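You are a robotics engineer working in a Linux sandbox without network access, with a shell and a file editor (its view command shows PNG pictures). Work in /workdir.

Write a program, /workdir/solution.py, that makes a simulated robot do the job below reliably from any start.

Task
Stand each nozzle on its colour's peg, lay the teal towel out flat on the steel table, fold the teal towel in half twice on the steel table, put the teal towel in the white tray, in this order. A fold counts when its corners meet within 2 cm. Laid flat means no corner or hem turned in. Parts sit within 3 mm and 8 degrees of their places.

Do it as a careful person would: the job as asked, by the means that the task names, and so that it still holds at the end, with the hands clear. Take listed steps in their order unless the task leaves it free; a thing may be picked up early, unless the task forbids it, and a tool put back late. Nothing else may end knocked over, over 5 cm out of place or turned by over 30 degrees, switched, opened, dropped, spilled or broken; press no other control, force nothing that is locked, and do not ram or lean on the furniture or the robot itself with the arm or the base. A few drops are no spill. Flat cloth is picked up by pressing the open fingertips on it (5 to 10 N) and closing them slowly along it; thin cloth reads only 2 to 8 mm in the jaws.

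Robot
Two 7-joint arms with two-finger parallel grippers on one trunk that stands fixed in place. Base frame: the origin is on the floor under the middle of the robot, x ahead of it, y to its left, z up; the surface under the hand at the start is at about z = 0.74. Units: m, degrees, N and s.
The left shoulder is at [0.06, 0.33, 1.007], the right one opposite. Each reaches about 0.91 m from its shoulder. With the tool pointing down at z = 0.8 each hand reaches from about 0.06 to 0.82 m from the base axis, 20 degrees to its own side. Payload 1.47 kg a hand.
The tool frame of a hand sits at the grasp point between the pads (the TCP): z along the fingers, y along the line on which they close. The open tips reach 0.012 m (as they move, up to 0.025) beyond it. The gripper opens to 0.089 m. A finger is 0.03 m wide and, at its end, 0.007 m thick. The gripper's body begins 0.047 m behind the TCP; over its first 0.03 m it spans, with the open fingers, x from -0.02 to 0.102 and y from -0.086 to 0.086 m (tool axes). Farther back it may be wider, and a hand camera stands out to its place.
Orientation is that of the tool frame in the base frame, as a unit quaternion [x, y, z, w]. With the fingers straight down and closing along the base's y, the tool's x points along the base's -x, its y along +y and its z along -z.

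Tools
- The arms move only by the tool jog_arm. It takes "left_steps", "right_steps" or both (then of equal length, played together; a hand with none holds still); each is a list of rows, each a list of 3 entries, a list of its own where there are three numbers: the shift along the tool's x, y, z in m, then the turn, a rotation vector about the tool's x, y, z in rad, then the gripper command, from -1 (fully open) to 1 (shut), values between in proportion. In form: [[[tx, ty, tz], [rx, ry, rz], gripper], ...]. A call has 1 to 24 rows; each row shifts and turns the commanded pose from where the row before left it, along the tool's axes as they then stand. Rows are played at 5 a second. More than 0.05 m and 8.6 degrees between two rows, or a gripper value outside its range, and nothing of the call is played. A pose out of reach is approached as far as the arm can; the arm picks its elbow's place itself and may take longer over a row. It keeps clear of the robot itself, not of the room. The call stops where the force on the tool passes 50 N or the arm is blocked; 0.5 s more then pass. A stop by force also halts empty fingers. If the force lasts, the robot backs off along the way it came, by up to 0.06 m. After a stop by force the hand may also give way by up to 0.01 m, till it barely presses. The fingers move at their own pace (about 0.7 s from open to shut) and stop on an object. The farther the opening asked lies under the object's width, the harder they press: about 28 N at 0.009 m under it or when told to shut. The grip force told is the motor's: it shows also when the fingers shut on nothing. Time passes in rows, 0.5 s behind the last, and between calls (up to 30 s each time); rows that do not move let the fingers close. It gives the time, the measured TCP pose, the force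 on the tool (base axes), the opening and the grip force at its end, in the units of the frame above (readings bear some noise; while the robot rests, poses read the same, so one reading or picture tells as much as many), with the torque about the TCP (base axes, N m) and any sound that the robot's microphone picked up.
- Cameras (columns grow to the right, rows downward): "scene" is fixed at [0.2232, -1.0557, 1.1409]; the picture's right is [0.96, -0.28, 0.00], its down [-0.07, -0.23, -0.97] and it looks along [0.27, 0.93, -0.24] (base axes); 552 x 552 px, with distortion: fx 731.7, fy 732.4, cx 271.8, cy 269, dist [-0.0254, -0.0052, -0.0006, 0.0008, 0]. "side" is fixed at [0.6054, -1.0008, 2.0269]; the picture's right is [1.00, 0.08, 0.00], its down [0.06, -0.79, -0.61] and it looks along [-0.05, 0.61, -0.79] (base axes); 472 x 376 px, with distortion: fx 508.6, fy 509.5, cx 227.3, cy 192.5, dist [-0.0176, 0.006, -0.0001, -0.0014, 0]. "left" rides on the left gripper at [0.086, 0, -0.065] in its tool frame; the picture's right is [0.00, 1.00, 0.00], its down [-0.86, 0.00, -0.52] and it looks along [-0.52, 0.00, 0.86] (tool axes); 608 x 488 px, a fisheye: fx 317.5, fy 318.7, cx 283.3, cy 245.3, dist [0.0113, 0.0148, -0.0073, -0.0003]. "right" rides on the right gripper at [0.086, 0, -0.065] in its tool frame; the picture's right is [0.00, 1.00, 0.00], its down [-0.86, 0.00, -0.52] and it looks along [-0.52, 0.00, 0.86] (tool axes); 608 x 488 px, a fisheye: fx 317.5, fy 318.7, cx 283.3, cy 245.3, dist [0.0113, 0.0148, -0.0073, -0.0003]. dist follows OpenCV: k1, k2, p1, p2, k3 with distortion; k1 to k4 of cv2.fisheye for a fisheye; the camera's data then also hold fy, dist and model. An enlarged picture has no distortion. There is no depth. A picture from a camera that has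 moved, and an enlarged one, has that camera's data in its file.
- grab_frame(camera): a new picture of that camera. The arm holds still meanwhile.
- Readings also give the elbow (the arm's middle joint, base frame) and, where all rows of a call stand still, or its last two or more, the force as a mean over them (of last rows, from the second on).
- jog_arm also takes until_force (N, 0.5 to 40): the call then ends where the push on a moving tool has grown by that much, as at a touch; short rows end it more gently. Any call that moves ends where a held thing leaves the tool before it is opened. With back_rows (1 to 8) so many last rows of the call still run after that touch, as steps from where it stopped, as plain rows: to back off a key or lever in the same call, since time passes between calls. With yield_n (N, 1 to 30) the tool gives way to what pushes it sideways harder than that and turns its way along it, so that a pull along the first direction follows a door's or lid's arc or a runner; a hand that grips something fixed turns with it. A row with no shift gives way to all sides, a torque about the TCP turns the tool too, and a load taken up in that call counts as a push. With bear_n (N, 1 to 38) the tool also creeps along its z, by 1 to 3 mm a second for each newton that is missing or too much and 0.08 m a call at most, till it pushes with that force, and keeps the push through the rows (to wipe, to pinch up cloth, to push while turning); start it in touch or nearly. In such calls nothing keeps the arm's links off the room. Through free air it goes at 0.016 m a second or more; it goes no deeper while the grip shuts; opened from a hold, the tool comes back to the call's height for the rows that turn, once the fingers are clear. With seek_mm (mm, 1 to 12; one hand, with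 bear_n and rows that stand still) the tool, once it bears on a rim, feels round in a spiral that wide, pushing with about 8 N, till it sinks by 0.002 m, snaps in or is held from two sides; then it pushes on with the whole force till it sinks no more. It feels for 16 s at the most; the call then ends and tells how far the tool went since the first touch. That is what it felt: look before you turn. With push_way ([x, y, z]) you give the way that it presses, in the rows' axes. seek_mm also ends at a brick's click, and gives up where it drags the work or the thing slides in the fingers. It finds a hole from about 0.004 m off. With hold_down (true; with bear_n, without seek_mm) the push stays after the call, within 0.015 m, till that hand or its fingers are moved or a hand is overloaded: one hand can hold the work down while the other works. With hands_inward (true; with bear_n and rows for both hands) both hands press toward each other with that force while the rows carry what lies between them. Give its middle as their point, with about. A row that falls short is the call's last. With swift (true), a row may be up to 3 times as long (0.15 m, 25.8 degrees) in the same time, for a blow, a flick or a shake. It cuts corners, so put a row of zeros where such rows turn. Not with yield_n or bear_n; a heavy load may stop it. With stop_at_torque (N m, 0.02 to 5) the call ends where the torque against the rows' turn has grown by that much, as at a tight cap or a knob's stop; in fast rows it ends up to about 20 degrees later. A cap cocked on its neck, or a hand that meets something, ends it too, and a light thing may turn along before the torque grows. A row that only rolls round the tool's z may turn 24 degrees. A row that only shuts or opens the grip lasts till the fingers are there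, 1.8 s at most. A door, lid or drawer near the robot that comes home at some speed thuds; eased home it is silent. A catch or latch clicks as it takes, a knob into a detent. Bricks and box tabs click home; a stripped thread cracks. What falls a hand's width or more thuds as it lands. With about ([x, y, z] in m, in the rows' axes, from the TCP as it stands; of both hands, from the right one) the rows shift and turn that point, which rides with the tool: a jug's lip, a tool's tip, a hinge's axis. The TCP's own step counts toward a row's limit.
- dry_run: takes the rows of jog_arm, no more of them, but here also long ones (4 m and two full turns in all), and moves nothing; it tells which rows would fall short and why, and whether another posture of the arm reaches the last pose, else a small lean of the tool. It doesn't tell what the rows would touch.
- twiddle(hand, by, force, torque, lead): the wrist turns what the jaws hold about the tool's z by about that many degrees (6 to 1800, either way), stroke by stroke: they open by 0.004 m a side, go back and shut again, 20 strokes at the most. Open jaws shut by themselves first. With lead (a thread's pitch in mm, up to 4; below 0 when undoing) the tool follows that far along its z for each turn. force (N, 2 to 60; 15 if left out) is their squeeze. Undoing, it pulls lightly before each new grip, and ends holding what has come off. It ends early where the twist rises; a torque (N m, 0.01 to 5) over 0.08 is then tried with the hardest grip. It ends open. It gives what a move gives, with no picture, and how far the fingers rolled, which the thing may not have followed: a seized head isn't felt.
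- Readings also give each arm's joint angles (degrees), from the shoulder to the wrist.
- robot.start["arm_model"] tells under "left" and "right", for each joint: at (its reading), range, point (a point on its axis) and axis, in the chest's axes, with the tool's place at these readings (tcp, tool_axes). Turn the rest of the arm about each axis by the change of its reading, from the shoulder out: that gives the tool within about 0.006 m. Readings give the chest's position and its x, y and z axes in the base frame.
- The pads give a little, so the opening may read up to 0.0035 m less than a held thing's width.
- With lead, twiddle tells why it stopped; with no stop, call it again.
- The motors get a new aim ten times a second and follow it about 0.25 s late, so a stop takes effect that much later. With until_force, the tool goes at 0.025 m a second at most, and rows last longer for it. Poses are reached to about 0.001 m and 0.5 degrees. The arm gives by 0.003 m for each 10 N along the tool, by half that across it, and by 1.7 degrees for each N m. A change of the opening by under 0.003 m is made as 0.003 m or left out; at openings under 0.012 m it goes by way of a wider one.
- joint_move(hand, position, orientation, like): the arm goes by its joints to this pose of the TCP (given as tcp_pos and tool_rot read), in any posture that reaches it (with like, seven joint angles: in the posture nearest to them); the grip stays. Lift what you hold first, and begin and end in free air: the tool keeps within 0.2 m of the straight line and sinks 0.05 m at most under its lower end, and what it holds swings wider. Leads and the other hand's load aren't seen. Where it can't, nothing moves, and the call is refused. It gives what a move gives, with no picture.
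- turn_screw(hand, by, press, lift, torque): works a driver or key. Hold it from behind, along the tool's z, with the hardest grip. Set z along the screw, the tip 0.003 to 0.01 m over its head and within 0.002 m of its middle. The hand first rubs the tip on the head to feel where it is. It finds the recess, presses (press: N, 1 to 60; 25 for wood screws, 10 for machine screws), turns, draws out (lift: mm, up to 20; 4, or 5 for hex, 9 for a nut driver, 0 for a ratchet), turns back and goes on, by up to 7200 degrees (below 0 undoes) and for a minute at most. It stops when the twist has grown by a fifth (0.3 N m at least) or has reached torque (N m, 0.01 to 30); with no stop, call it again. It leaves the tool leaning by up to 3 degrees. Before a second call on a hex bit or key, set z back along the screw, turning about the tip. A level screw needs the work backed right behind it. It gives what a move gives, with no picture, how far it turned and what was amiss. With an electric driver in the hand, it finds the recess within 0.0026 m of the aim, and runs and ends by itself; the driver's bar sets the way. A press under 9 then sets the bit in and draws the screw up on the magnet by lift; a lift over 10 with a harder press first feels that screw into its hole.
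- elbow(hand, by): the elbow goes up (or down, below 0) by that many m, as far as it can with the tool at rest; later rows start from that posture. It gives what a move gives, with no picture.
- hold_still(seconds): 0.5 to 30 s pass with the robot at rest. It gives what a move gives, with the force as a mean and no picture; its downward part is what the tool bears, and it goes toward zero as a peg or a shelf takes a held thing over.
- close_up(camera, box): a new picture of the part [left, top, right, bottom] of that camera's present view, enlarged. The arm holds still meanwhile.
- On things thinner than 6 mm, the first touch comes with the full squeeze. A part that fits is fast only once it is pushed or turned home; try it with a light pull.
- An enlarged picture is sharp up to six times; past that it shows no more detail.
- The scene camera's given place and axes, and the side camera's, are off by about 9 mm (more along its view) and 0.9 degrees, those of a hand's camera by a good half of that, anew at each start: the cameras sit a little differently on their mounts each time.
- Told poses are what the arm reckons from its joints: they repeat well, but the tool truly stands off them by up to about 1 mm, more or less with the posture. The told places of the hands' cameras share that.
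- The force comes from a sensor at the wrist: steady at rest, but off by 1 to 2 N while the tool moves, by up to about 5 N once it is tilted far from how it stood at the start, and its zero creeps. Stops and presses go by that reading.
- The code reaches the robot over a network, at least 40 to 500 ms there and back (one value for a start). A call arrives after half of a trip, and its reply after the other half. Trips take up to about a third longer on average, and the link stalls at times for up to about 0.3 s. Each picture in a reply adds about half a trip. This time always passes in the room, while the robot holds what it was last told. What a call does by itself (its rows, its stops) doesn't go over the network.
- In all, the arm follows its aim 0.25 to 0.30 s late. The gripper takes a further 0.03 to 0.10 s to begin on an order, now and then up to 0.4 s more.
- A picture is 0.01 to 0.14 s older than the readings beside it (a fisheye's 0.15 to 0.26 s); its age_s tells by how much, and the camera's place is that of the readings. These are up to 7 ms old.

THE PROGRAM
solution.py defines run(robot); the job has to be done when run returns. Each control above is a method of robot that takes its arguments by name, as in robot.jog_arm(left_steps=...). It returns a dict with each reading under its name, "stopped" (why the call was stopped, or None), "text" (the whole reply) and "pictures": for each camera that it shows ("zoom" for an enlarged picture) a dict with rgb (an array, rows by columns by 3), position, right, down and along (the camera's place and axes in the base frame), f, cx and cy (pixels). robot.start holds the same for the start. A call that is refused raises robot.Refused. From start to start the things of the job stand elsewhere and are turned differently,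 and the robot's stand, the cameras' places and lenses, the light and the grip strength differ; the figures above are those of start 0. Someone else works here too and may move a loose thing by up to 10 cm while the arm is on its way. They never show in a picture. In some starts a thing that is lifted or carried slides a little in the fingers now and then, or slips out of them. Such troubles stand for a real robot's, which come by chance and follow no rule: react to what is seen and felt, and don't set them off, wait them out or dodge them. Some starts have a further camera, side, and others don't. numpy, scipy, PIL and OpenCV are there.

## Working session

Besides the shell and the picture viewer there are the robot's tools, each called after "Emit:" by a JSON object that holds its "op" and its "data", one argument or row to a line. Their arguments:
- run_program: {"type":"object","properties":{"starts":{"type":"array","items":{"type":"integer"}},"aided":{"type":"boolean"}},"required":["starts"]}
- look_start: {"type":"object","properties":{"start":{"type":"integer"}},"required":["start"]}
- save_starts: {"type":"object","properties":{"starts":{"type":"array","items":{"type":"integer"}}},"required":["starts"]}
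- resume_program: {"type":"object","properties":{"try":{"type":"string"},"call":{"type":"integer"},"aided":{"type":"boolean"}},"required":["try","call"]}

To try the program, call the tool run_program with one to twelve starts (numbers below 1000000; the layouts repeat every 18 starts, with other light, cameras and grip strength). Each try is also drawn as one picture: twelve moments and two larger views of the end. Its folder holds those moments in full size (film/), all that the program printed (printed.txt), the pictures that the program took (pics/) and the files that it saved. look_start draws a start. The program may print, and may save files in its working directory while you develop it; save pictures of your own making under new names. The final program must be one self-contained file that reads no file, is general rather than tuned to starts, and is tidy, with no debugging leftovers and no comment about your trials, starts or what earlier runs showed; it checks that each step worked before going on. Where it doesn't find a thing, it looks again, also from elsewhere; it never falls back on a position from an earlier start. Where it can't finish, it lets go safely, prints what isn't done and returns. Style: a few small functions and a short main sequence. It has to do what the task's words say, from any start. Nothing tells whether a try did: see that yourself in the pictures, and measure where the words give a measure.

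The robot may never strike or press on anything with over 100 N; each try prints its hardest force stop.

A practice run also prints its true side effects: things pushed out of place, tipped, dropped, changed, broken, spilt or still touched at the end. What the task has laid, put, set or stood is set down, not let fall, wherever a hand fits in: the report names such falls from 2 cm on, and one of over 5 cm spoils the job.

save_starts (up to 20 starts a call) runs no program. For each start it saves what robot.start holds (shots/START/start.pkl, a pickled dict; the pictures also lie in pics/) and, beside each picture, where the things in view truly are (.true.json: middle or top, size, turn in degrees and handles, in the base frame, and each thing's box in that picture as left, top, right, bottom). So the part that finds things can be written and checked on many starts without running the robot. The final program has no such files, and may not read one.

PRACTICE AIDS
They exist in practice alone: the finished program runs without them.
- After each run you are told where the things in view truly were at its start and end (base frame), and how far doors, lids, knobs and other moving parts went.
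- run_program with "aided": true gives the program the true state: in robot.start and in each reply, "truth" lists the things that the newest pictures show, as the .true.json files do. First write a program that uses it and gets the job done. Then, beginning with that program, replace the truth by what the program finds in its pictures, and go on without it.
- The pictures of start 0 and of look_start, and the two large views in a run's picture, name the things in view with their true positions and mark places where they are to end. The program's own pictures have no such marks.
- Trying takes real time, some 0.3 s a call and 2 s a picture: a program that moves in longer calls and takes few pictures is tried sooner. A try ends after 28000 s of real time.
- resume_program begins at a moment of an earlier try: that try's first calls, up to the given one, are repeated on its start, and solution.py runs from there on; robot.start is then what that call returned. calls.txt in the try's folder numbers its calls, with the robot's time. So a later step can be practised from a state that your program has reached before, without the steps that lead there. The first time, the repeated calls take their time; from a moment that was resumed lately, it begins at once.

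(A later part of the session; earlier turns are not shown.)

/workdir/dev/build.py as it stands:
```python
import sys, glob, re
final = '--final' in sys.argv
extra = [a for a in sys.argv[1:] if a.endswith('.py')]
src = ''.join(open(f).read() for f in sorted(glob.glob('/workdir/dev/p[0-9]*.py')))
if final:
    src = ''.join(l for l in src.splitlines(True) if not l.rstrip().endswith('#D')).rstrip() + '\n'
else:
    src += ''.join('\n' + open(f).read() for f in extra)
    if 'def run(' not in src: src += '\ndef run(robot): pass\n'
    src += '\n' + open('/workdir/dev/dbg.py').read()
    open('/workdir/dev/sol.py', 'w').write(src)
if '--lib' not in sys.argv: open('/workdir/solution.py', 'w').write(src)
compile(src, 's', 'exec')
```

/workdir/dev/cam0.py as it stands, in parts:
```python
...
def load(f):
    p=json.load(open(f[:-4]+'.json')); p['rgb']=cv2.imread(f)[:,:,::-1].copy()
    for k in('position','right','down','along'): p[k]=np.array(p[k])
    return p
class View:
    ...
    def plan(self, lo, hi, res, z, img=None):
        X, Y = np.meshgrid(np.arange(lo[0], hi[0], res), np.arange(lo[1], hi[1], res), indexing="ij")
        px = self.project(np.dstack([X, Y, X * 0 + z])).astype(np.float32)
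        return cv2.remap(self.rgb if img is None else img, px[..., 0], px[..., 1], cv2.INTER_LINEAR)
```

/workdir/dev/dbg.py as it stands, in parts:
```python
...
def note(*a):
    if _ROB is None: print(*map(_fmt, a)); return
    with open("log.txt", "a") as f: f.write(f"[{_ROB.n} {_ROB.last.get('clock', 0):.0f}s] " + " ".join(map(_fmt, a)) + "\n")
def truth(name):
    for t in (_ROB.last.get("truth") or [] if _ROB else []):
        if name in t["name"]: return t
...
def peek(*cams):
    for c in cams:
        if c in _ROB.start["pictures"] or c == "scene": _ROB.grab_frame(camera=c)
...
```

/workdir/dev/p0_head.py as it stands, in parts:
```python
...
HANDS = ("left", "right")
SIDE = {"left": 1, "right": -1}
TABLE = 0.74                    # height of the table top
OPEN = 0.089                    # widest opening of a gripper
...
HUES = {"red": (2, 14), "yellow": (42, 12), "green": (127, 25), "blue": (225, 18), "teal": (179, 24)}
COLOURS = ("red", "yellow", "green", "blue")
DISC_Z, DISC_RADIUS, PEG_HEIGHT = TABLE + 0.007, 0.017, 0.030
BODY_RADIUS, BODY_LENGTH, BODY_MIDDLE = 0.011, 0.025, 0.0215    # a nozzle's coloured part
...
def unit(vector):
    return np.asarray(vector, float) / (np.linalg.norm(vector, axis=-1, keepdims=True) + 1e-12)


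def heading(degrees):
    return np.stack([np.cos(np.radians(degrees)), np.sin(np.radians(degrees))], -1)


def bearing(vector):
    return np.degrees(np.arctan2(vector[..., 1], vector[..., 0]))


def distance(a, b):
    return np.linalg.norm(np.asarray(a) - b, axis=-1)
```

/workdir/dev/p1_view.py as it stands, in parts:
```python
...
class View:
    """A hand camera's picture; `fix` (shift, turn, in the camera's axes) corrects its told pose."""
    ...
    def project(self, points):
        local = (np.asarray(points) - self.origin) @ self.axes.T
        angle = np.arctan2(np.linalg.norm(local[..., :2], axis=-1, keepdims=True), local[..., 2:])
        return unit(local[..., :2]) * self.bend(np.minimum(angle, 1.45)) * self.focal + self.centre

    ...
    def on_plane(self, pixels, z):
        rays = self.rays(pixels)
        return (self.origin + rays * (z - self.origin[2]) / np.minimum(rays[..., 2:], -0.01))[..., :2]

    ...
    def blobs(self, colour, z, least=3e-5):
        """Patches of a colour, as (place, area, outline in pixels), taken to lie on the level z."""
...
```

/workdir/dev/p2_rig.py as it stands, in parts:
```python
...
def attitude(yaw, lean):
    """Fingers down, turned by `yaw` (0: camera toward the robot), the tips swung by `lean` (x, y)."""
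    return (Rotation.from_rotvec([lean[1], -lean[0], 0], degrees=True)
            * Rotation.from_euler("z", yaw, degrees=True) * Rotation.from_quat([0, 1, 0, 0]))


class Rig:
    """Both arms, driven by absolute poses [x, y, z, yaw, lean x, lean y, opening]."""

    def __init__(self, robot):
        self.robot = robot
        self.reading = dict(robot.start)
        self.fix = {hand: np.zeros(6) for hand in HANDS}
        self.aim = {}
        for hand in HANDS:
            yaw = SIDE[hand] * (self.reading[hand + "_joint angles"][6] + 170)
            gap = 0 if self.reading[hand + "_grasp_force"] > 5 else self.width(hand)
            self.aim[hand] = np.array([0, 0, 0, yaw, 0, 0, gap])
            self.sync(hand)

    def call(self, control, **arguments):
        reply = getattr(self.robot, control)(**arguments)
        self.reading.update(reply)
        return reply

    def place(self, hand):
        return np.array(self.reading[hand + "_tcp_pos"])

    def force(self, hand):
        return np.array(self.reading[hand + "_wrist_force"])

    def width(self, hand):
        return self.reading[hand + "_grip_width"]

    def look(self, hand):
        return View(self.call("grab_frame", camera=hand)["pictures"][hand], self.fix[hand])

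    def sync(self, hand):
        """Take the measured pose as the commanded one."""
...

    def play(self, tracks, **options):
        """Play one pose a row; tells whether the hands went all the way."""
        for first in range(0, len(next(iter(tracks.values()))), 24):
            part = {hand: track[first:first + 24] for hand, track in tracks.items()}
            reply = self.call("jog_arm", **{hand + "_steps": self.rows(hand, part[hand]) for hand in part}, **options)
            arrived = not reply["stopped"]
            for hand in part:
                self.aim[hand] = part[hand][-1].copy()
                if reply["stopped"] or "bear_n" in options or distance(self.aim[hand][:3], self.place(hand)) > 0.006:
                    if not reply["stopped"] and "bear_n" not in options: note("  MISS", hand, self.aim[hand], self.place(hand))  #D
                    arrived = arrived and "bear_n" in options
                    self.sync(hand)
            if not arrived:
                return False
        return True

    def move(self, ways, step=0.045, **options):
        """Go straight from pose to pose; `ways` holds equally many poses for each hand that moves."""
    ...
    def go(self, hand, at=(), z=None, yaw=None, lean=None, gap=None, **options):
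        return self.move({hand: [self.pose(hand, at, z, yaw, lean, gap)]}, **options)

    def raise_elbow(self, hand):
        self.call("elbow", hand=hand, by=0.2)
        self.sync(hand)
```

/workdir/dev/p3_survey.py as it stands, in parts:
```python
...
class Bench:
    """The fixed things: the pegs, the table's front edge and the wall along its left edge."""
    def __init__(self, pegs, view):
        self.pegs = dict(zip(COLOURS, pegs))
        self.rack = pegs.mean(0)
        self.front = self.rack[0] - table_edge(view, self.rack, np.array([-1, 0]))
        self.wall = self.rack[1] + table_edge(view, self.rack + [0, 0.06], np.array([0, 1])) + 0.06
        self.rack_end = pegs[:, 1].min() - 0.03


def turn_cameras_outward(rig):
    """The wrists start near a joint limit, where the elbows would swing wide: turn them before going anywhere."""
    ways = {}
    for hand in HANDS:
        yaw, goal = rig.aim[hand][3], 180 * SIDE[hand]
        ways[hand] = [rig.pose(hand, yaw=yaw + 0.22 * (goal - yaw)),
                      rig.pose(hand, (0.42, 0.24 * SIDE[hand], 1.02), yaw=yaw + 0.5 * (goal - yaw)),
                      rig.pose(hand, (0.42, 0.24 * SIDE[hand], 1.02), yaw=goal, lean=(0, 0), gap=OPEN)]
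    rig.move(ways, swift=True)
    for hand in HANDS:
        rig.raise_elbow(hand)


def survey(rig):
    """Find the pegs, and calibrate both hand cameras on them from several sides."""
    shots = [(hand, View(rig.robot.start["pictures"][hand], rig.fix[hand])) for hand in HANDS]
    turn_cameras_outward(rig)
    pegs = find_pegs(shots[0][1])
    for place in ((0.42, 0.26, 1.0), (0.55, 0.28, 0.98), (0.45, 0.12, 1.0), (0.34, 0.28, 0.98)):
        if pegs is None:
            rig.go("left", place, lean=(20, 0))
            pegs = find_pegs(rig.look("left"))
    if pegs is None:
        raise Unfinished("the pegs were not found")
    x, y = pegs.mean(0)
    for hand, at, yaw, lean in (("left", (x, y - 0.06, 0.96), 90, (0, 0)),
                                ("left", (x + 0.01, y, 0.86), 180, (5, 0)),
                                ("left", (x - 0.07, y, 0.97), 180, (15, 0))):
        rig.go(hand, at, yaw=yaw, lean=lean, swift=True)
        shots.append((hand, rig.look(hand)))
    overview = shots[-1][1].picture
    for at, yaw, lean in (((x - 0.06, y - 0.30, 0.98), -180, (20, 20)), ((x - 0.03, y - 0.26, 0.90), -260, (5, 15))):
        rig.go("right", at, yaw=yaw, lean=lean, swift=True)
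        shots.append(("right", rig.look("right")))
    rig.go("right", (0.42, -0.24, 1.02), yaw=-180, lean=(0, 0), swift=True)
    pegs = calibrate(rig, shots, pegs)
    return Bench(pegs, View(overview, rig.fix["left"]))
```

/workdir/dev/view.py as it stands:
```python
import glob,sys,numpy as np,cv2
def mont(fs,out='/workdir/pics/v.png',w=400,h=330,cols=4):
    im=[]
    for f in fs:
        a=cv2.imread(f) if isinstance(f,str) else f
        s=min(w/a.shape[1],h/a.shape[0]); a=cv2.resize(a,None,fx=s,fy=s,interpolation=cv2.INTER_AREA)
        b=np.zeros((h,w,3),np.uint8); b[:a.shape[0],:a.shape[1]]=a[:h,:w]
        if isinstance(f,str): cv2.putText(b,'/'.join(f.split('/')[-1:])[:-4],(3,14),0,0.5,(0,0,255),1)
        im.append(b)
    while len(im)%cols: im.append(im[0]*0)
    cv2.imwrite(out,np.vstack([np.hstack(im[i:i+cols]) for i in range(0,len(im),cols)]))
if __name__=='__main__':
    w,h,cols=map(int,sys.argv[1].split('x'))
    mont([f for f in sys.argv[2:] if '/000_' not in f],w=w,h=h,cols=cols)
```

```bash
cd /workdir; for d in runs/005*; do echo $d; cat $d/log.txt; done; cut -c1-330 runs/005_start10/trace.txt | grep -v grab_; python3 dev/view.py 300x240x5 runs/005_start10/pics/*.png runs/005_start17/pics/*.png
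```

```text
runs/005_start10
[14 19s] calib 23 7 rms mm 0.0614 fix [5.7204,0.8222,-2.2635,0.3212,-5.4229,5.1091,2.5732,-3.1228,7.9449,-1.8994,-0.8179,3.634] pegs [0.4406,0.3352,0.4406,0.2813,0.4406,0.2274,0.4406,0.1734]
[14 19s] bench {pegs:{red:[0.4406,0.3352] yellow:[0.4406,0.2813] green:[0.4406,0.2274] blue:[0.4406,0.1734]} rack:[0.4406,0.2543] front:0.2926 wall:0.4763 rack_end:0.1434} {name:steel table top:[0.585,-0.05,0.74] size:[1.044,0.574] yaw:-90.}
[17 26s] wall touch [0.4411,0.4795,0.8997] [-0.2,-0.7,-0.1]
runs/005_start13
[14 18s] calib 22 6 rms mm 0.2725 fix [0.9831,2.1098,3.4153,-4.0635,-1.3751,-0.8954,-3.2912,-1.3462,1.116,-15.8797,-9.5443,3.6755] pegs [0.5904,0.3863,0.5907,0.3323,0.5909,0.2785,0.5909,0.2246]
[14 18s] bench {pegs:{red:[0.5904,0.3863] yellow:[0.5907,0.3323] green:[0.5909,0.2785] blue:[0.5909,0.2246]} rack:[0.5907,0.3054] front:0.4447 wall:0.5254 rack_end:0.1946} {name:steel table top:[0.735,0.,0.74] size:[1.044,0.574] yaw:-90.}
runs/005_start17
[14 19s] calib 22 6 rms mm 0.2746 fix [3.1199,-1.8377,2.9378,0.7921,-4.2796,1.953,-0.3614,2.0481,8.2358,-6.9561,-0.7987,2.3125] pegs [0.6404,0.436,0.6404,0.3826,0.6404,0.3289,0.6403,0.275]
[14 19s] bench {pegs:{red:[0.6404,0.436] yellow:[0.6404,0.3826] green:[0.6404,0.3289] blue:[0.6403,0.275]} rack:[0.6404,0.3556] front:0.4944 wall:0.5776 rack_end:0.245} {name:steel table top:[0.785,0.05,0.74] size:[1.044,0.574] yaw:-90.}
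1 jog_arm t=2.7 w=5 {left_steps:10 right_steps:10 swift:True} l:[0.4198,0.2394,1.0202] F[-0.1,-0.1,-0.1] g0.0888/0.1 e[0.0079,0.347,1.3001] q[16.5,-20.7,-2.0,128.7,-0.9,72.0,15.4] r:[0.4202,-0.2398,1.0195] F[0.0,0.0,-0.1] g0.0888/0.0 e[0.006,-0.3371,1.3] q[10.4,-20.7,3.0,128.8,1.3,71.9,13.1]
2 elbow t=4.0 w=6 {hand:left by:0.2} l:[0.42,0.2399,1.0203] F[-0.1,0.0,-0.1] g0.0888/0.0 e[0.0079,0.347,1.3001] q[16.6,-20.7,-2.1,128.7,-0.9,72.1,15.1] | left hand out of reach, approached as far as the arm can: row 1
3 elbow t=5.1 w=8 {hand:right by:0.2} r:[0.4202,-0.2398,1.0193] F[0.0,0.0,-0.1] g0.0888/0.0 e[0.006,-0.3371,1.3] q[10.5,-20.7,3.0,128.8,1.3,71.9,12.8] | right hand out of reach, approached as far as the arm can: row 1
4 jog_arm t=7.2 w=12 {left_steps:5 swift:True} l:[0.4403,0.1872,0.9599] F[0.0,-0.1,0.0] g0.0888/0.1 e[0.0559,0.3409,1.304] q[29.7,-11.8,-8.6,130.6,-2.1,60.9,-67.9]
6 jog_arm t=9.6 w=18 {left_steps:5 swift:True} l:[0.4509,0.248,0.8601] F[0.1,0.1,-0.1] g0.0888/0.0 e[0.0771,0.3287,1.3039] q[16.8,-6.9,-4.7,145.3,-2.3,36.7,14.0]
8 jog_arm t=11.8 w=24 {left_steps:4 swift:True} l:[0.3882,0.2467,0.944] F[-0.1,-0.4,0.0] g0.0888/0.0 e[-0.0561,0.3751,1.2783] q[19.6,-34.8,-3.6,155.7,-7.8,46.6,20.9] STOP stopped in row 4 (left hand): the arm was blocked (forearm on something outside); the commanded pose is now the measured one | the left forearm leant on someth
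10 jog_arm t=14.5 w=31 {right_steps:5 swift:True} r:[0.3804,-0.0525,0.9802] F[0.1,0.0,-0.1] g0.0888/0.0 e[-0.0309,-0.3531,1.29] q[23.6,-27.8,17.1,150.5,20.4,29.5,25.2] | the left forearm leant on something, up to 23 N | stops so far: 1
12 jog_arm t=16.9 w=37 {right_steps:5 swift:True} r:[0.4099,-0.0127,0.8998] F[0.0,-0.1,0.0] g0.0888/0.1 e[0.0861,-0.298,1.3021] q[6.5,-2.7,33.4,135.7,17.2,34.2,106.9] | the left forearm leant on something, up to 16 N | stops so far: 1
14 jog_arm t=19.4 w=45 {right_steps:6 swift:True} r:[0.4195,-0.2399,1.0202] F[-0.1,0.0,-0.1] g0.0888/0.1 e[0.0019,-0.3271,1.2991] q[4.5,-21.1,8.2,128.9,3.3,72.0,11.2] | the left forearm leant on something, up to 22 N | stops so far: 1
15 jog_arm t=21.8 w=50 {left_steps:5} l:[0.4418,0.3776,0.9005] F[0.1,0.0,0.1] g0.0/22.8 e[0.0799,0.324,1.304] q[5.8,-6.2,4.3,139.1,-39.4,60.8,34.3] | the left forearm leant on something, up to 10 N | stops so far: 1
16 jog_arm t=23.1 w=52 {left_steps:2} l:[0.4409,0.4373,0.8999] F[-0.2,-0.2,0.2] g0.0/22.8 e[0.073,0.33,1.304] q[1.2,-7.6,-0.6,141.3,-43.7,55.8,29.2] | stops so far: 1
17 jog_arm t=26.0 w=59 {left_steps:2 until_force:2} l:[0.4411,0.4795,0.8997] F[-0.2,-0.7,-0.1] g0.0/22.4 e[0.0749,0.334,1.3038] q[-2.1,-7.3,-4.2,141.5,-46.8,52.2,25.7] STOP stopped in row 2 (left hand): the force on the tool changed by as much as was asked; the commanded pose now lies on the row's line, as far along as the tool 
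```

View /workdir/pics/v.png

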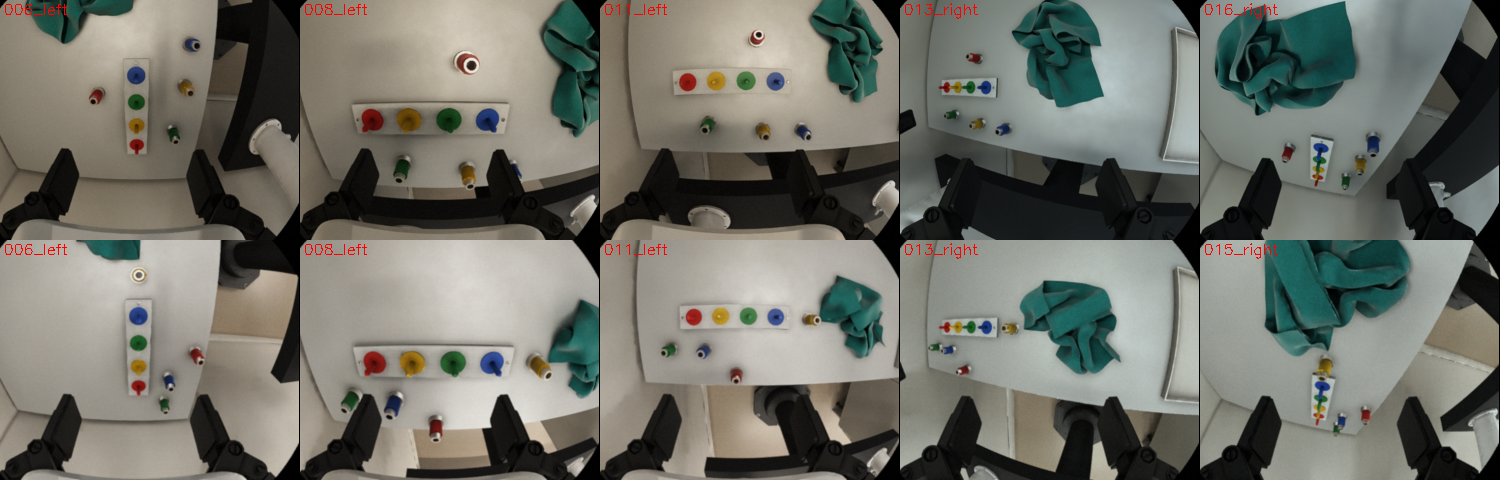

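```bash
cd /workdir; grep -o "| the left forearm leant on someth.*" runs/005_start10/trace.txt | head -1; for s in 13 17; do grep -v grab_ runs/005_start$s/trace.txt | grep -o "^[0-9]* [a-z_]*\|l:\[[^]]*\]\|r:\[[^]]*\]\| e\[[^]]*\] q\[[^]]*\]" | tr '\n' ' ' | sed 's/ \([0-9]* [je]\)/\n\1/g' | head -6; echo; done
```

```text
| the left forearm leant on something, up to 21 N | stops so far: 1 | stopped in row 4 (left hand): the arm was blocked (forearm on something outside); the commanded pose is now the measured one
1 jog_arm l:[0.4199,0.2399,1.0203]
 e[-0.0051,0.278,1.2931] q[-20.7,-24.4,29.5,128.6,12.1,73.1,2.9] r:[0.4203,-0.2402,1.0198]
 e[0.007,-0.339,1.3001] q[11.7,-20.6,2.0,128.8,0.7,71.9,13.7]
2 elbow l:[0.42,0.2406,1.0197]
 e[-0.001,0.3051,1.2968] q[-7.7,-22.0,18.6,128.8,7.1,72.3,7.6]
3 elbow r:[0.4202,-0.2401,1.0197]

1 jog_arm l:[0.42,0.2399,1.02]
 e[-0.0051,0.2821,1.2929] q[-19.0,-24.1,28.1,128.7,11.5,72.9,3.4] r:[0.4196,-0.2405,1.0207]
 e[0.0029,-0.3301,1.299] q[6.1,-21.0,6.7,128.8,2.6,72.1,11.7]
2 elbow l:[0.42,0.2397,1.0195]
 e[-0.0001,0.3141,1.298] q[-2.8,-21.6,14.6,129.0,5.4,71.9,9.2]
3 elbow r:[0.4198,-0.2404,1.0203]
```

```bash
cd /workdir; cat > dev/tr.py <<'E'
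import sys,re
for l in open(sys.argv[1]+'/trace.txt'):
    if 'grab_frame' in l: continue
    m=re.findall(r'([lr]):(\[.*?\]) F(\[.*?\]) g(\S+) e(\[.*?\]) q(\[.*?\])',l)
    print(' '.join(l.split()[:3]),*[f'{a}{p} e{e} q{q}' for a,p,f,g,e,q in m if a=='l'])
E
python3 dev/tr.py runs/005_start13 | sed -n 4,6p;  python3 dev/tr.py runs/005_start17 | sed -n 4,6p
cat > dev/e5.py <<'E'
def run(robot):
    rig = Rig(robot)
    turn_cameras_outward(rig)
    def show(tag): note(tag, rig.place("left"), rig.reading["left_elbow"], rig.reading["left_joint angles"], "|", rig.reading["text"].split("chest axes")[-1][60:260].replace("\n", " "))
    show("start")
    r = rig.call("joint_move", hand="left", position=[0.42, 0.24, 1.02], orientation=attitude(180, (0, 0)).as_quat().tolist(), like=[-60, -38, 58, 128.7, 32, 80, -10]); rig.sync("left")
    show("jm")
    for at, yaw, lean in (((0.44, 0.19, 0.96), 90, (0, 0)), ((0.45, 0.25, 0.86), 180, (5, 0)), ((0.37, 0.25, 0.97), 180, (15, 0)), ((0.34, 0.11, 0.83), 180, (0, 0)), ((0.34, 0.3, 0.83), 180, (0, 0)), ((0.4, 0.4, 0.83), 90, (0, 10)), ((0.6, 0.1, 0.83), 180, (10, 0)), ((0.6, 0.0, 0.9), 270, (10, 0)), ((0.42, 0.24, 1.02), 180, (0, 0))):
        if not rig.go("left", at, yaw=yaw, lean=lean): show("BLOCK"); break
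        show("go")
    rig.call("elbow", hand="left", by=-0.03); rig.sync("left"); show("down")
    rig.call("elbow", hand="left", by=0.2); rig.sync("left"); show("up")
E
cd dev; python3 build.py e5.py
```

```text
4 jog_arm t=7.0 l[0.5913,0.2424,0.9597] e[0.1809,0.325,1.279] q[-4.4,14.1,15.3,101.0,-3.9,65.8,-78.4]
6 jog_arm t=9.0 l[0.6014,0.3027,0.8603] e[0.198,0.3261,1.2712] q[0.6,17.5,2.5,114.5,-1.3,43.0,3.7]
8 jog_arm t=10.9 l[0.5206,0.3024,0.9705] e[0.052,0.3269,1.3051] q[0.8,-11.6,2.9,133.5,-0.5,43.1,3.6]
4 jog_arm t=7.2 l[0.6429,0.2897,0.959] e[0.2222,0.3339,1.2571] q[-4.7,22.9,10.6,88.5,-4.3,69.0,-83.5]
6 jog_arm t=9.1 l[0.6524,0.35,0.8592] e[0.2381,0.3281,1.2459] q[1.8,26.6,-4.4,100.9,2.8,47.9,-3.4]
8 jog_arm t=10.8 l[0.5725,0.3495,0.9701] e[0.1031,0.3328,1.3021] q[2.5,-1.8,-4.8,123.3,0.6,43.6,-2.7]
```

Emit:
{"op": "run_program", "data": {
  "starts": [10]
}}

```text
start 10: the program ran to its end; ended at 29 s after 13 calls; force stops 0; side effects: none; picture: runs/006_start10/film.png
truly, at the start (base frame, m): red flow nozzle middle [0.516, 0.21, 0.762], turned 70.0 degrees; yellow flow nozzle middle [0.346, 0.194, 0.762], turned -46.0 degrees; green flow nozzle middle [0.359, 0.3, 0.762], turned -140.0 degrees; blue flow nozzle middle [0.344, 0.112, 0.762], turned 57.0 degrees; teal towel middle [0.532, 0.004, 0.759], its own corners [[0.476, 0.003, 0.741], [0.438, -0.102, 0.741], [0.54, -0.09, 0.741], [0.562, 0.047, 0.776]], 32% lying open; steel table top [0.585, -0.05, 0.74], turned -90.0 degrees; white tray top [0.465, -0.365, 0.744], turned -90.0 degrees; white tray middle [0.465, -0.365, 0.752], turned -90.0 degrees
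truly, at the end (base frame, m): red flow nozzle middle [0.516, 0.21, 0.762], turned 70.0 degrees; yellow flow nozzle middle [0.346, 0.194, 0.762], turned -46.0 degrees; green flow nozzle middle [0.359, 0.3, 0.762], turned -140.0 degrees; blue flow nozzle middle [0.344, 0.112, 0.762], turned 57.0 degrees; teal towel middle [0.532, 0.004, 0.759], its own corners [[0.476, 0.003, 0.741], [0.438, -0.102, 0.741], [0.54, -0.09, 0.741], [0.562, 0.047, 0.776]], 32% lying open; steel table top [0.585, -0.05, 0.74], turned -90.0 degrees; white tray top [0.465, -0.365, 0.744], turned -90.0 degrees; white tray middle [0.465, -0.365, 0.752], turned -90.0 degrees; bench multimeter range knob middle [0.479, -0.638, 0.949], turned to 0.0 degrees (shut 0.0, open 180.0)
truly, parts that move: bench multimeter range knob turns from 0 (shut) to 180 (open) degrees: 0 at the start, 0 to 0 on the way, 0 at the end
```

```bash
cd /workdir; cat runs/006*/log.txt
```

```text
[3 5s] start [0.4199,0.2399,1.0202] [0.0089,0.3471,1.2999] [16.6,-20.7,-2.1,128.7,-0.9,72.1,15.1] | 
[4 8s] jm [0.4201,0.2397,1.0194] [-0.0011,0.1739,1.253] [-54.1,-39.6,52.5,127.,30.7,81.2,-14.3] | 
[5 11s] go [0.4398,0.1902,0.9602] [0.0291,0.2551,1.2929] [-36.6,-20.,52.2,130.2,17.4,63.5,-83.9] | 
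[6 14s] go [0.4498,0.2507,0.8596] [0.0549,0.2149,1.2811] [-61.7,-23.6,73.9,143.9,33.3,42.6,-12.7] | 
[7 16s] go [0.3692,0.2493,0.9693] [-0.1139,0.1809,1.1969] [-31.9,-57.6,41.3,154.3,39.1,63.3,-16.3] | 
[8 18s] go [0.3397,0.1099,0.8297] [-0.0431,0.1698,1.2359] [-41.4,-40.4,80.4,146.9,51.6,54.6,-0.1] | 
[9 20s] go [0.339,0.3002,0.8304] [-0.0209,0.1798,1.2508] [-46.4,-39.5,58.2,162.1,44.4,50.9,-26.9] | 
[10 23s] go [0.3994,0.4003,0.8302] [0.0689,0.2689,1.2981] [-56.5,-15.4,51.2,153.8,3.4,35.2,-99.1] | 
[11 27s] BLOCK [0.501,0.2483,0.8323] [0.1529,0.3629,1.2881] [-47.1,12.1,59.7,134.6,-27.5,38.5,-11.6] | so far: 1 stopped in row 9 (left hand): the arm was blocked; the commanded pose is now the measured one
[12 28s] down [0.5009,0.2473,0.8325] [0.156,0.3757,1.285] [-52.2,14.5,65.1,134.3,-31.5,39.7,-8.8] | , 1.0]] stops so far: 2 stopped (left hand): the arm was blocked (forearm on something outside); the commanded pose is now the measured one
[13 29s] up [0.5002,0.2489,0.8328] [0.149,0.35,1.29] [-39.8,9.7,52.2,135.,-23.6,37.4,-14.5] | so far: 2
```

```bash
cd /workdir/dev; cat > t3.py <<'E'
from sol import *
import pickle
d=pickle.load(open('../shots/10/start.pkl','rb'))
m=d['arm_model']['left']; chest=np.array(d['chest position'])
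def fk(q):
    R=np.eye(3); t=np.zeros(3); pts=[];axs=[]
    for a,p,ang in zip(np.array(m['axis']),np.array(m['point']),np.radians(np.array(q)-m['at'])):
        pts.append(R@p+t); axs.append(R@a)
        Q=Rotation.from_rotvec(a*ang).as_matrix()
        t=t+R@(p-Q@p); R=R@Q
    return np.array(pts)+chest,np.array(axs),R@m['tcp']+t+chest,R@np.array(m['tool_axes']).T
def follow(q,track,W=np.ones(7)):
    q=np.array(q,float)
    for pose in track:
        for _ in range(2):
            P,A,p,R=fk(q)
            J=np.c_[np.cross(A,p-P),A].T
            e=np.r_[pose[:3]-p,(attitude(pose[3],pose[4:6])*Rotation.from_matrix(R).inv()).as_rotvec()]
            q=q+np.degrees(W*(np.linalg.pinv(J*W)@e))
    return q
seq=[((0.42,0.24,1.02,180,0,0),[-54.1,-39.6,52.5,127.,30.7,81.2,-14.3]),
((0.44,0.19,0.96,90,0,0),[-36.6,-20.,52.2,130.2,17.4,63.5,-83.9]),((0.45,0.25,0.86,180,5,0),[-61.7,-23.6,73.9,143.9,33.3,42.6,-12.7]),((0.37,0.25,0.97,180,15,0),[-31.9,-57.6,41.3,154.3,39.1,63.3,-16.3]),
((0.34,0.11,0.83,180,0,0),[-41.4,-40.4,80.4,146.9,51.6,54.6,-0.1]),((0.34,0.3,0.83,180,0,0),[-46.4,-39.5,58.2,162.1,44.4,50.9,-26.9]),((0.4,0.4,0.83,90,0,10),[-56.5,-15.4,51.2,153.8,3.4,35.2,-99.1]),((0.501,0.248,0.832,135.6,5,5),[-47.1,12.1,59.7,134.6,-27.5,38.5,-11.6])]
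for (a,qa),(b,qb) in zip(seq,seq[1:]):
    q=follow(qa,np.linspace(a,b,30))
    print(q.round(1),qb,fk(q)[0][3].round(3),fk(qb)[0][3].round(3))
for q in ([19.6,-34.8,-3.6,155.7,-7.8,46.6,20.9],[-47.1,12.1,59.7,134.6,-27.5,38.5,-11.6],[-52.2,14.5,65.1,134.3,-31.5,39.7,-8.8],[24.3, -29.5, 2.3, 122.6, 1.2, 86.9, -153.8],[22.5, -26.0, -6.1, 122.4, -2.7, 83.5, -162.7]):
    P,A,p,R=fk(q); print(P[3].round(3),A[3].round(2),P[5].round(3),[round(P[3,1]+L*A[3,1],3) for L in(0.05,0.08,0.1,0.125)])
E
python3 t3.py
```

```text
[-37.9 -20.5  53.3 130.1  18.3  63.7 -84.8] [-36.6, -20.0, 52.2, 130.2, 17.4, 63.5, -83.9] [0.028 0.252 1.293] [0.029 0.255 1.293]
[-60.5 -22.5  72.9 144.   31.3  42.1 -11.3] [-61.7, -23.6, 73.9, 143.9, 33.3, 42.6, -12.7] [0.056 0.22  1.284] [0.055 0.215 1.281]
[-32.6 -57.7  41.5 154.   39.3  63.8 -16.8] [-31.9, -57.6, 41.3, 154.3, 39.1, 63.3, -16.3] [-0.112  0.179  1.197] [-0.114  0.181  1.197]
[-41.  -39.3  80.1 147.1  50.7  53.8   0.6] [-41.4, -40.4, 80.4, 146.9, 51.6, 54.6, -0.1] [-0.041  0.174  1.239] [-0.043  0.17   1.236]
[-46.8 -39.6  58.8 162.   44.7  50.9 -26.9] [-46.4, -39.5, 58.2, 162.1, 44.4, 50.9, -26.9] [-0.021  0.178  1.25 ] [-0.021  0.18   1.251]
[-57.7 -15.9  52.6 154.    4.7  34.8 -99.9] [-56.5, -15.4, 51.2, 153.8, 3.4, 35.2, -99.1] [0.069 0.266 1.298] [0.069 0.269 1.298]
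[-51.5  14.3  64.2 134.2 -30.4  39.4  -9.2] [-47.1, 12.1, 59.7, 134.6, -27.5, 38.5, -11.6] [0.156 0.375 1.285] [0.153 0.363 1.288]
[-0.056  0.375  1.278] [ 0.29  0.96 -0.04] [0.263 0.275 1.168] [np.float64(0.423), np.float64(0.451), np.float64(0.471), np.float64(0.494)]
[0.153 0.363 1.288] [ 0.21  0.96 -0.18] [0.415 0.267 1.075] [np.float64(0.411), np.float64(0.44), np.float64(0.459), np.float64(0.483)]
[0.156 0.376 1.285] [ 0.21  0.95 -0.23] [0.417 0.269 1.076] [np.float64(0.423), np.float64(0.452), np.float64(0.471), np.float64(0.495)]
[-0.031  0.369  1.288] [0.44 0.9  0.02] [0.279 0.214 1.347] [np.float64(0.413), np.float64(0.44), np.float64(0.458), np.float64(0.481)]
[-0.013  0.366  1.293] [ 0.29  0.96 -0.05] [0.321 0.266 1.331] [np.float64(0.414), np.float64(0.443), np.float64(0.462), np.float64(0.486)]
```

```bash
cd /workdir/dev; python3 - <<'E'
s=open('p2_rig.py').read()
s=s.replace('''class Rig:
    """Both arms''','''class Arm:
    """An arm's kinematics, to foresee what it reaches and where its elbow goes."""

    def __init__(self, model, chest):
        self.at, self.range = np.array(model["at"]), np.array(model["range"])
        self.axes, self.points = np.array(model["axis"]), np.array(model["point"]) + chest
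        self.tcp, self.tool = np.array(model["tcp"]) + chest, np.array(model["tool_axes"]).T

    def chain(self, joints):
        """The joints' points and axes, the TCP and the tool's axes at these joint angles."""
        turns = Rotation.from_rotvec(self.axes * (joints - self.at)[:, None], degrees=True).as_matrix()
        turn, shift, points, axes = np.eye(3), np.zeros(3), [], []
        for point, axis, own in zip(self.points, self.axes, turns):
            points.append(turn @ point + shift)
            axes.append(turn @ axis)
            shift, turn = shift + turn @ (point - own @ point), turn @ own
        return np.array(points), np.array(axes), turn @ self.tcp + shift, turn @ self.tool

    def settle(self, joints, pose, swivel=0.0):
        """The least change of the joints that reaches a pose, after `swivel` degrees of self-motion."""
        goal = attitude(pose[3], pose[4:6]).as_matrix()
        for step in range(3):
            points, axes, tcp, tool = self.chain(joints)
            jacobian = np.c_[np.cross(axes, tcp - points), axes].T
            error = np.r_[pose[:3] - tcp, Rotation.from_matrix(goal @ tool.T).as_rotvec()]
            joints = joints + np.degrees(np.linalg.lstsq(jacobian, error, rcond=1e-3)[0])
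            if swivel and not step:
                free = np.linalg.svd(jacobian)[2][-1]
                joints = joints + swivel * free * np.sign(free[0] - free[2])
        return joints

    def sweep(self, joints, track):
        """How far to the left the elbow's housing gets along a track; inf if a joint nears its limit."""
        widest = -np.inf
        for pose in track:
            joints = self.settle(joints, pose)
            points, axes = self.chain(joints)[:2]
            widest = max(widest, points[3, 1] + 0.13 * max(axes[3, 1], 0.45))
            if np.any(np.abs(joints - self.range.mean(1)) > np.ptp(self.range, axis=1) / 2 - 2):
                return np.inf
        return widest


class Rig:
    """Both arms''')
s=s.replace('''        self.aim = {}
        for hand in HANDS:
            yaw''','''        self.left_arm = Arm(robot.start["arm_model"]["left"], robot.start["chest position"])
        self.wall = 0.49                    # until it is seen: as near as leaves room for the arm
        self.aim = {}
        for hand in HANDS:
            yaw''')
s=s.replace('''            part = {hand: track[first:first + 24] for hand, track in tracks.items()}
''','''            part = {hand: track[first:first + 24] for hand, track in tracks.items()}
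            if "left" in part:
                self.tuck_elbow(part["left"])
''')
s=s.replace('''    def play(self''','''    def tuck_elbow(self, track):
        """Swivel the left elbow beforehand if the track would swing it against the wall."""
        here, now = self.aim["left"], np.array(self.reading["left_joint angles"])
        widest = self.left_arm.sweep(now, track)
        if widest < self.wall - 0.012 or distance(here[:3], np.array(track)[:, :3]).max() < 0.02:
            return
        options = [(widest, now)]
        for swivel in (-10, 10):
            joints = now
            for count in range(1, 8):
                joints = self.left_arm.settle(joints, here, swivel)
                widest = self.left_arm.sweep(joints, [here, *track])
                options.append((max(widest, self.wall - 0.05) + 0.0015 * count, joints))
                if widest < self.wall - 0.05:
                    break
        best = min(options, key=lambda option: option[0])[1]
        note("  tuck", options[0][0], min(o[0] for o in options), now, best.round())  #D
        if best is not now:
            try:
                self.call("joint_move", hand="left", position=here[:3].tolist(), like=best.tolist(),
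                          orientation=attitude(here[3], here[4:6]).as_quat().tolist())
            except self.robot.Refused:
                return
            self.sync("left")

    def play(self''')
s=s[:s.index('    def raise_elbow')].rstrip()+'\n\n\n'
open('p2_rig.py','w').write(s)
s=open('p3_survey.py').read()
s=s.replace('''    for hand in HANDS:
        rig.raise_elbow(hand)
''','')
s=s.replace("np.array([0, 1])) + 0.06","np.array([0, 1])) + 0.06 + WALL_GAP")
s=s.replace('''    return Bench(pegs, View(overview, rig.fix["left"]))''','''    bench = Bench(pegs, View(overview, rig.fix["left"]))
    rig.wall = bench.wall
    return bench''')
s=s.replace('''        ways[hand] = [rig.pose(hand, yaw=yaw + 0.22 * (goal - yaw)),
                      rig.pose(hand, (0.42, 0.24 * SIDE[hand], 1.02), yaw=yaw + 0.5 * (goal - yaw)),
                      rig.pose(hand, (0.42, 0.24 * SIDE[hand], 1.02), yaw=goal, lean=(0, 0), gap=OPEN)]
    rig.move(ways, swift=True)
''','''        ways[hand] = [rig.pose(hand, yaw=yaw + 0.22 * (goal - yaw)),
                      rig.pose(hand, HOME[hand][:3], yaw=yaw + 0.5 * (goal - yaw)), HOME[hand]]
    rig.move({hand: way[:1] for hand, way in ways.items()}, swift=True)
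    rig.move({hand: way[1:] for hand, way in ways.items()}, swift=True)
''')
s=s.replace('''rig.go("right", (0.42, -0.24, 1.02), yaw=-180, lean=(0, 0), swift=True)''','''rig.move({"right": [HOME["right"]]}, swift=True)''')
s=s.replace('''("left", (x - 0.07, y, 0.97), 180, (15, 0))''','''("left", (x - 0.06, y, 0.98), 180, (12, 0))''')
open('p3_survey.py','w').write(s)
s=open('p0_head.py').read()
s=s.replace('''
HUES''','''WALL_GAP = 0.015                # at least this much lies between the table's left edge and the wall
HOME = {hand: np.array([0.46, 0.26 * SIDE[hand], 1.02, 180 * SIDE[hand], 0, 0, OPEN]) for hand in HANDS}

HUES''',1)
open('p0_head.py','w').write(s)
E
cat > p4_nozzles.py <<'E'
# ---------------------------------------------------------------- nozzles

UP = np.array([0.0, 0.0, 1.0])
GRIP_Z = TABLE + 0.042          # TCP height at which the fingertips hold a standing nozzle's body
NOZZLE_GAP = 0.046
# Points on a hand's outline, in its tool frame: knuckles, camera, the box opposite it, wrist.
HAND_OUTLINE = np.array([[x, y, z] for x, half, z in ((-0.02, 0.07, -0.047), (0.02, 0.07, -0.047), (0.117, 0.02, -0.06),
                                                      (-0.062, 0.03, -0.085), (-0.05, 0.05, -0.17), (0.05, 0.05, -0.17),
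                                                      (-0.08, 0.08, -0.25), (0.08, 0.08, -0.25)) for y in (-half, half)])


def body_misfit(view, outline, middle, axis):
    """How far (pixels) a patch's hull lies from that of a nozzle's body, leaving out the end behind its neck."""
    across = unit(np.cross(axis, [0.3, 0.8, 0.1]))
    ring = BODY_RADIUS * heading(np.arange(0, 360, 10)) @ [across, np.cross(axis, across)]
    ends = middle + np.outer([-0.5, 0.5], axis) * BODY_LENGTH
    rims = view.project(np.vstack([ends[0] + ring, ends[1] + ring]))
    foot, neck = view.project(ends)
    ways = heading(bearing(neck - foot) + np.linspace(70, 290, 23)).T
    return (outline @ ways).max(0) + 0.3 - (rims @ ways).max(0)


def fit_standing(view, outline, base=TABLE):
    z = base + BODY_MIDDLE
    fit = least_squares(lambda p: body_misfit(view, outline, np.r_[p, z], UP), view.on_plane(outline.mean(0), z),
                        loss="soft_l1", f_scale=0.7, diff_step=1e-4)
    scale = distance(view.origin, np.r_[fit.x, z]) / view.focal[0]
    return fit.x, np.sqrt(np.mean(fit.fun ** 2)) * scale


def find_nozzle(view, bench, colour):
    """Where the nozzle of this colour stands on the table, away from its peg; None if it is not seen so."""
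    patches = [(area, outline) for place, area, outline in view.blobs(colour, TABLE + BODY_MIDDLE, 1.2e-4)
               if distance(view.on_plane(outline.mean(0), DISC_Z), bench.pegs[colour]) > 0.022
               and place[0] > bench.front - 0.02 and place[1] < bench.wall + 0.02]
    fits = [fit_standing(view, outline) for _, outline in patches]
    note("   find", colour, fits, (truth(colour) or {}).get("centre"))  #D
    fits = [fit for fit in fits if fit[1] < 0.003]
    return min(fits, key=lambda fit: fit[1])[0] if fits else None


def plan_grasp(bench, place, others):
    """The hand's (room, yaw, lean) that keeps the fingers off the neighbours and the hand off the wall."""
    plans = []
    obstacles = [(other, 0.014) for other in others] + [(peg, 0.011) for peg in bench.pegs.values()]
    for yaw, tilt in itertools.product(range(60, 271, 15), (0, 8, 16, -8, -16)):
        lean = tilt * heading(yaw)
        room = bench.wall - place[1] - attitude(yaw, lean).apply(HAND_OUTLINE)[:, 1].max()
        for other, radius in obstacles:
            offset = np.abs(heading(np.array([yaw, yaw + 90])) @ (other - place)) - [0.015, NOZZLE_GAP / 2 + 0.014]
            room = min(room, np.linalg.norm(np.maximum(offset, 0)) + min(offset.max(), 0) - radius)
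        plans.append((min(room, 0.015) - 1e-5 * abs(yaw - 180) - 2e-4 * abs(tilt), yaw, lean))
    return max(plans, key=lambda plan: plan[0])


def pick_nozzle(rig, bench, colour, place, others):
    """Look again from just above, since it may have been moved meanwhile, then grip and lift it."""
    for _ in range(4):
        _, yaw, lean = plan_grasp(bench, place, others)
        rig.go("left", (*place, GRIP_Z + 0.06), yaw=yaw, lean=lean, gap=NOZZLE_GAP, swift=True)
        seen = find_nozzle(rig.look("left"), bench, colour)
        if seen is None:
            return False
        moved, place = distance(seen, place), seen
        if moved < 0.008:
            break
    else:
        return False
    down = [rig.pose("left", (*place, GRIP_Z + 0.03)), rig.pose("left", (*place, GRIP_Z))]
    if not rig.move({"left": down}, step=0.015):
        return False
    rig.move({"left": [rig.pose("left", gap=gap) for gap in (0.032, 0.012)]})
    note("  grip", colour, place, yaw, lean, rig.width("left"), rig.force("left"))  #D
    peek("left")  #D
    rig.go("left", z=GRIP_Z + 0.058, step=0.03)
    return 0.017 < rig.width("left") < 0.026


def seat_nozzle(rig, peg):
    seated = GRIP_Z + DISC_Z - TABLE
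    rig.go("left", peg)
    peek("left")  #D
    rig.go("left", z=seated + PEG_HEIGHT + 0.006)
    rig.go("left", z=seated - 0.005, until_force=4)
    note("  seat", rig.place("left"), rig.place("left")[2] - seated, rig.force("left"), rig.width("left"))  #D
    rig.go("left", gap=0.034)
    rig.go("left", z=GRIP_Z + 0.07)
    peek("left")  #D


def look_at_rack(rig, bench):
    rig.go("left", (*(bench.rack - [0.06, 0]), 0.98), yaw=180, lean=(12, 0), gap=OPEN, swift=True)
    return rig.look("left")


def place_nozzles(rig, bench):
    for _ in range(8):
        view = look_at_rack(rig, bench)
        loose = {colour: place for colour in COLOURS if (place := find_nozzle(view, bench, colour)) is not None}
        if not loose:
            return
        others = {colour: [place for name, place in loose.items() if name != colour] for colour in loose}
        colour = max(loose, key=lambda name: plan_grasp(bench, loose[name], others[name])[0])
        if pick_nozzle(rig, bench, colour, loose[colour], others[colour]):
            seat_nozzle(rig, bench.pegs[colour])
        else:
            rig.go("left", gap=NOZZLE_GAP)
            rig.go("left", z=GRIP_Z + 0.07)


E
cat > e6.py <<'E'
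def run(robot):
    rig = Rig(robot)
    bench = survey(rig)
    note("bench", vars(bench), truth("steel table"))
    place_nozzles(rig, bench)
    for c in COLOURS: note("END", c, truth(c), bench.pegs[c])
E
python3 build.py e6.py
```

```text
(no output)
```

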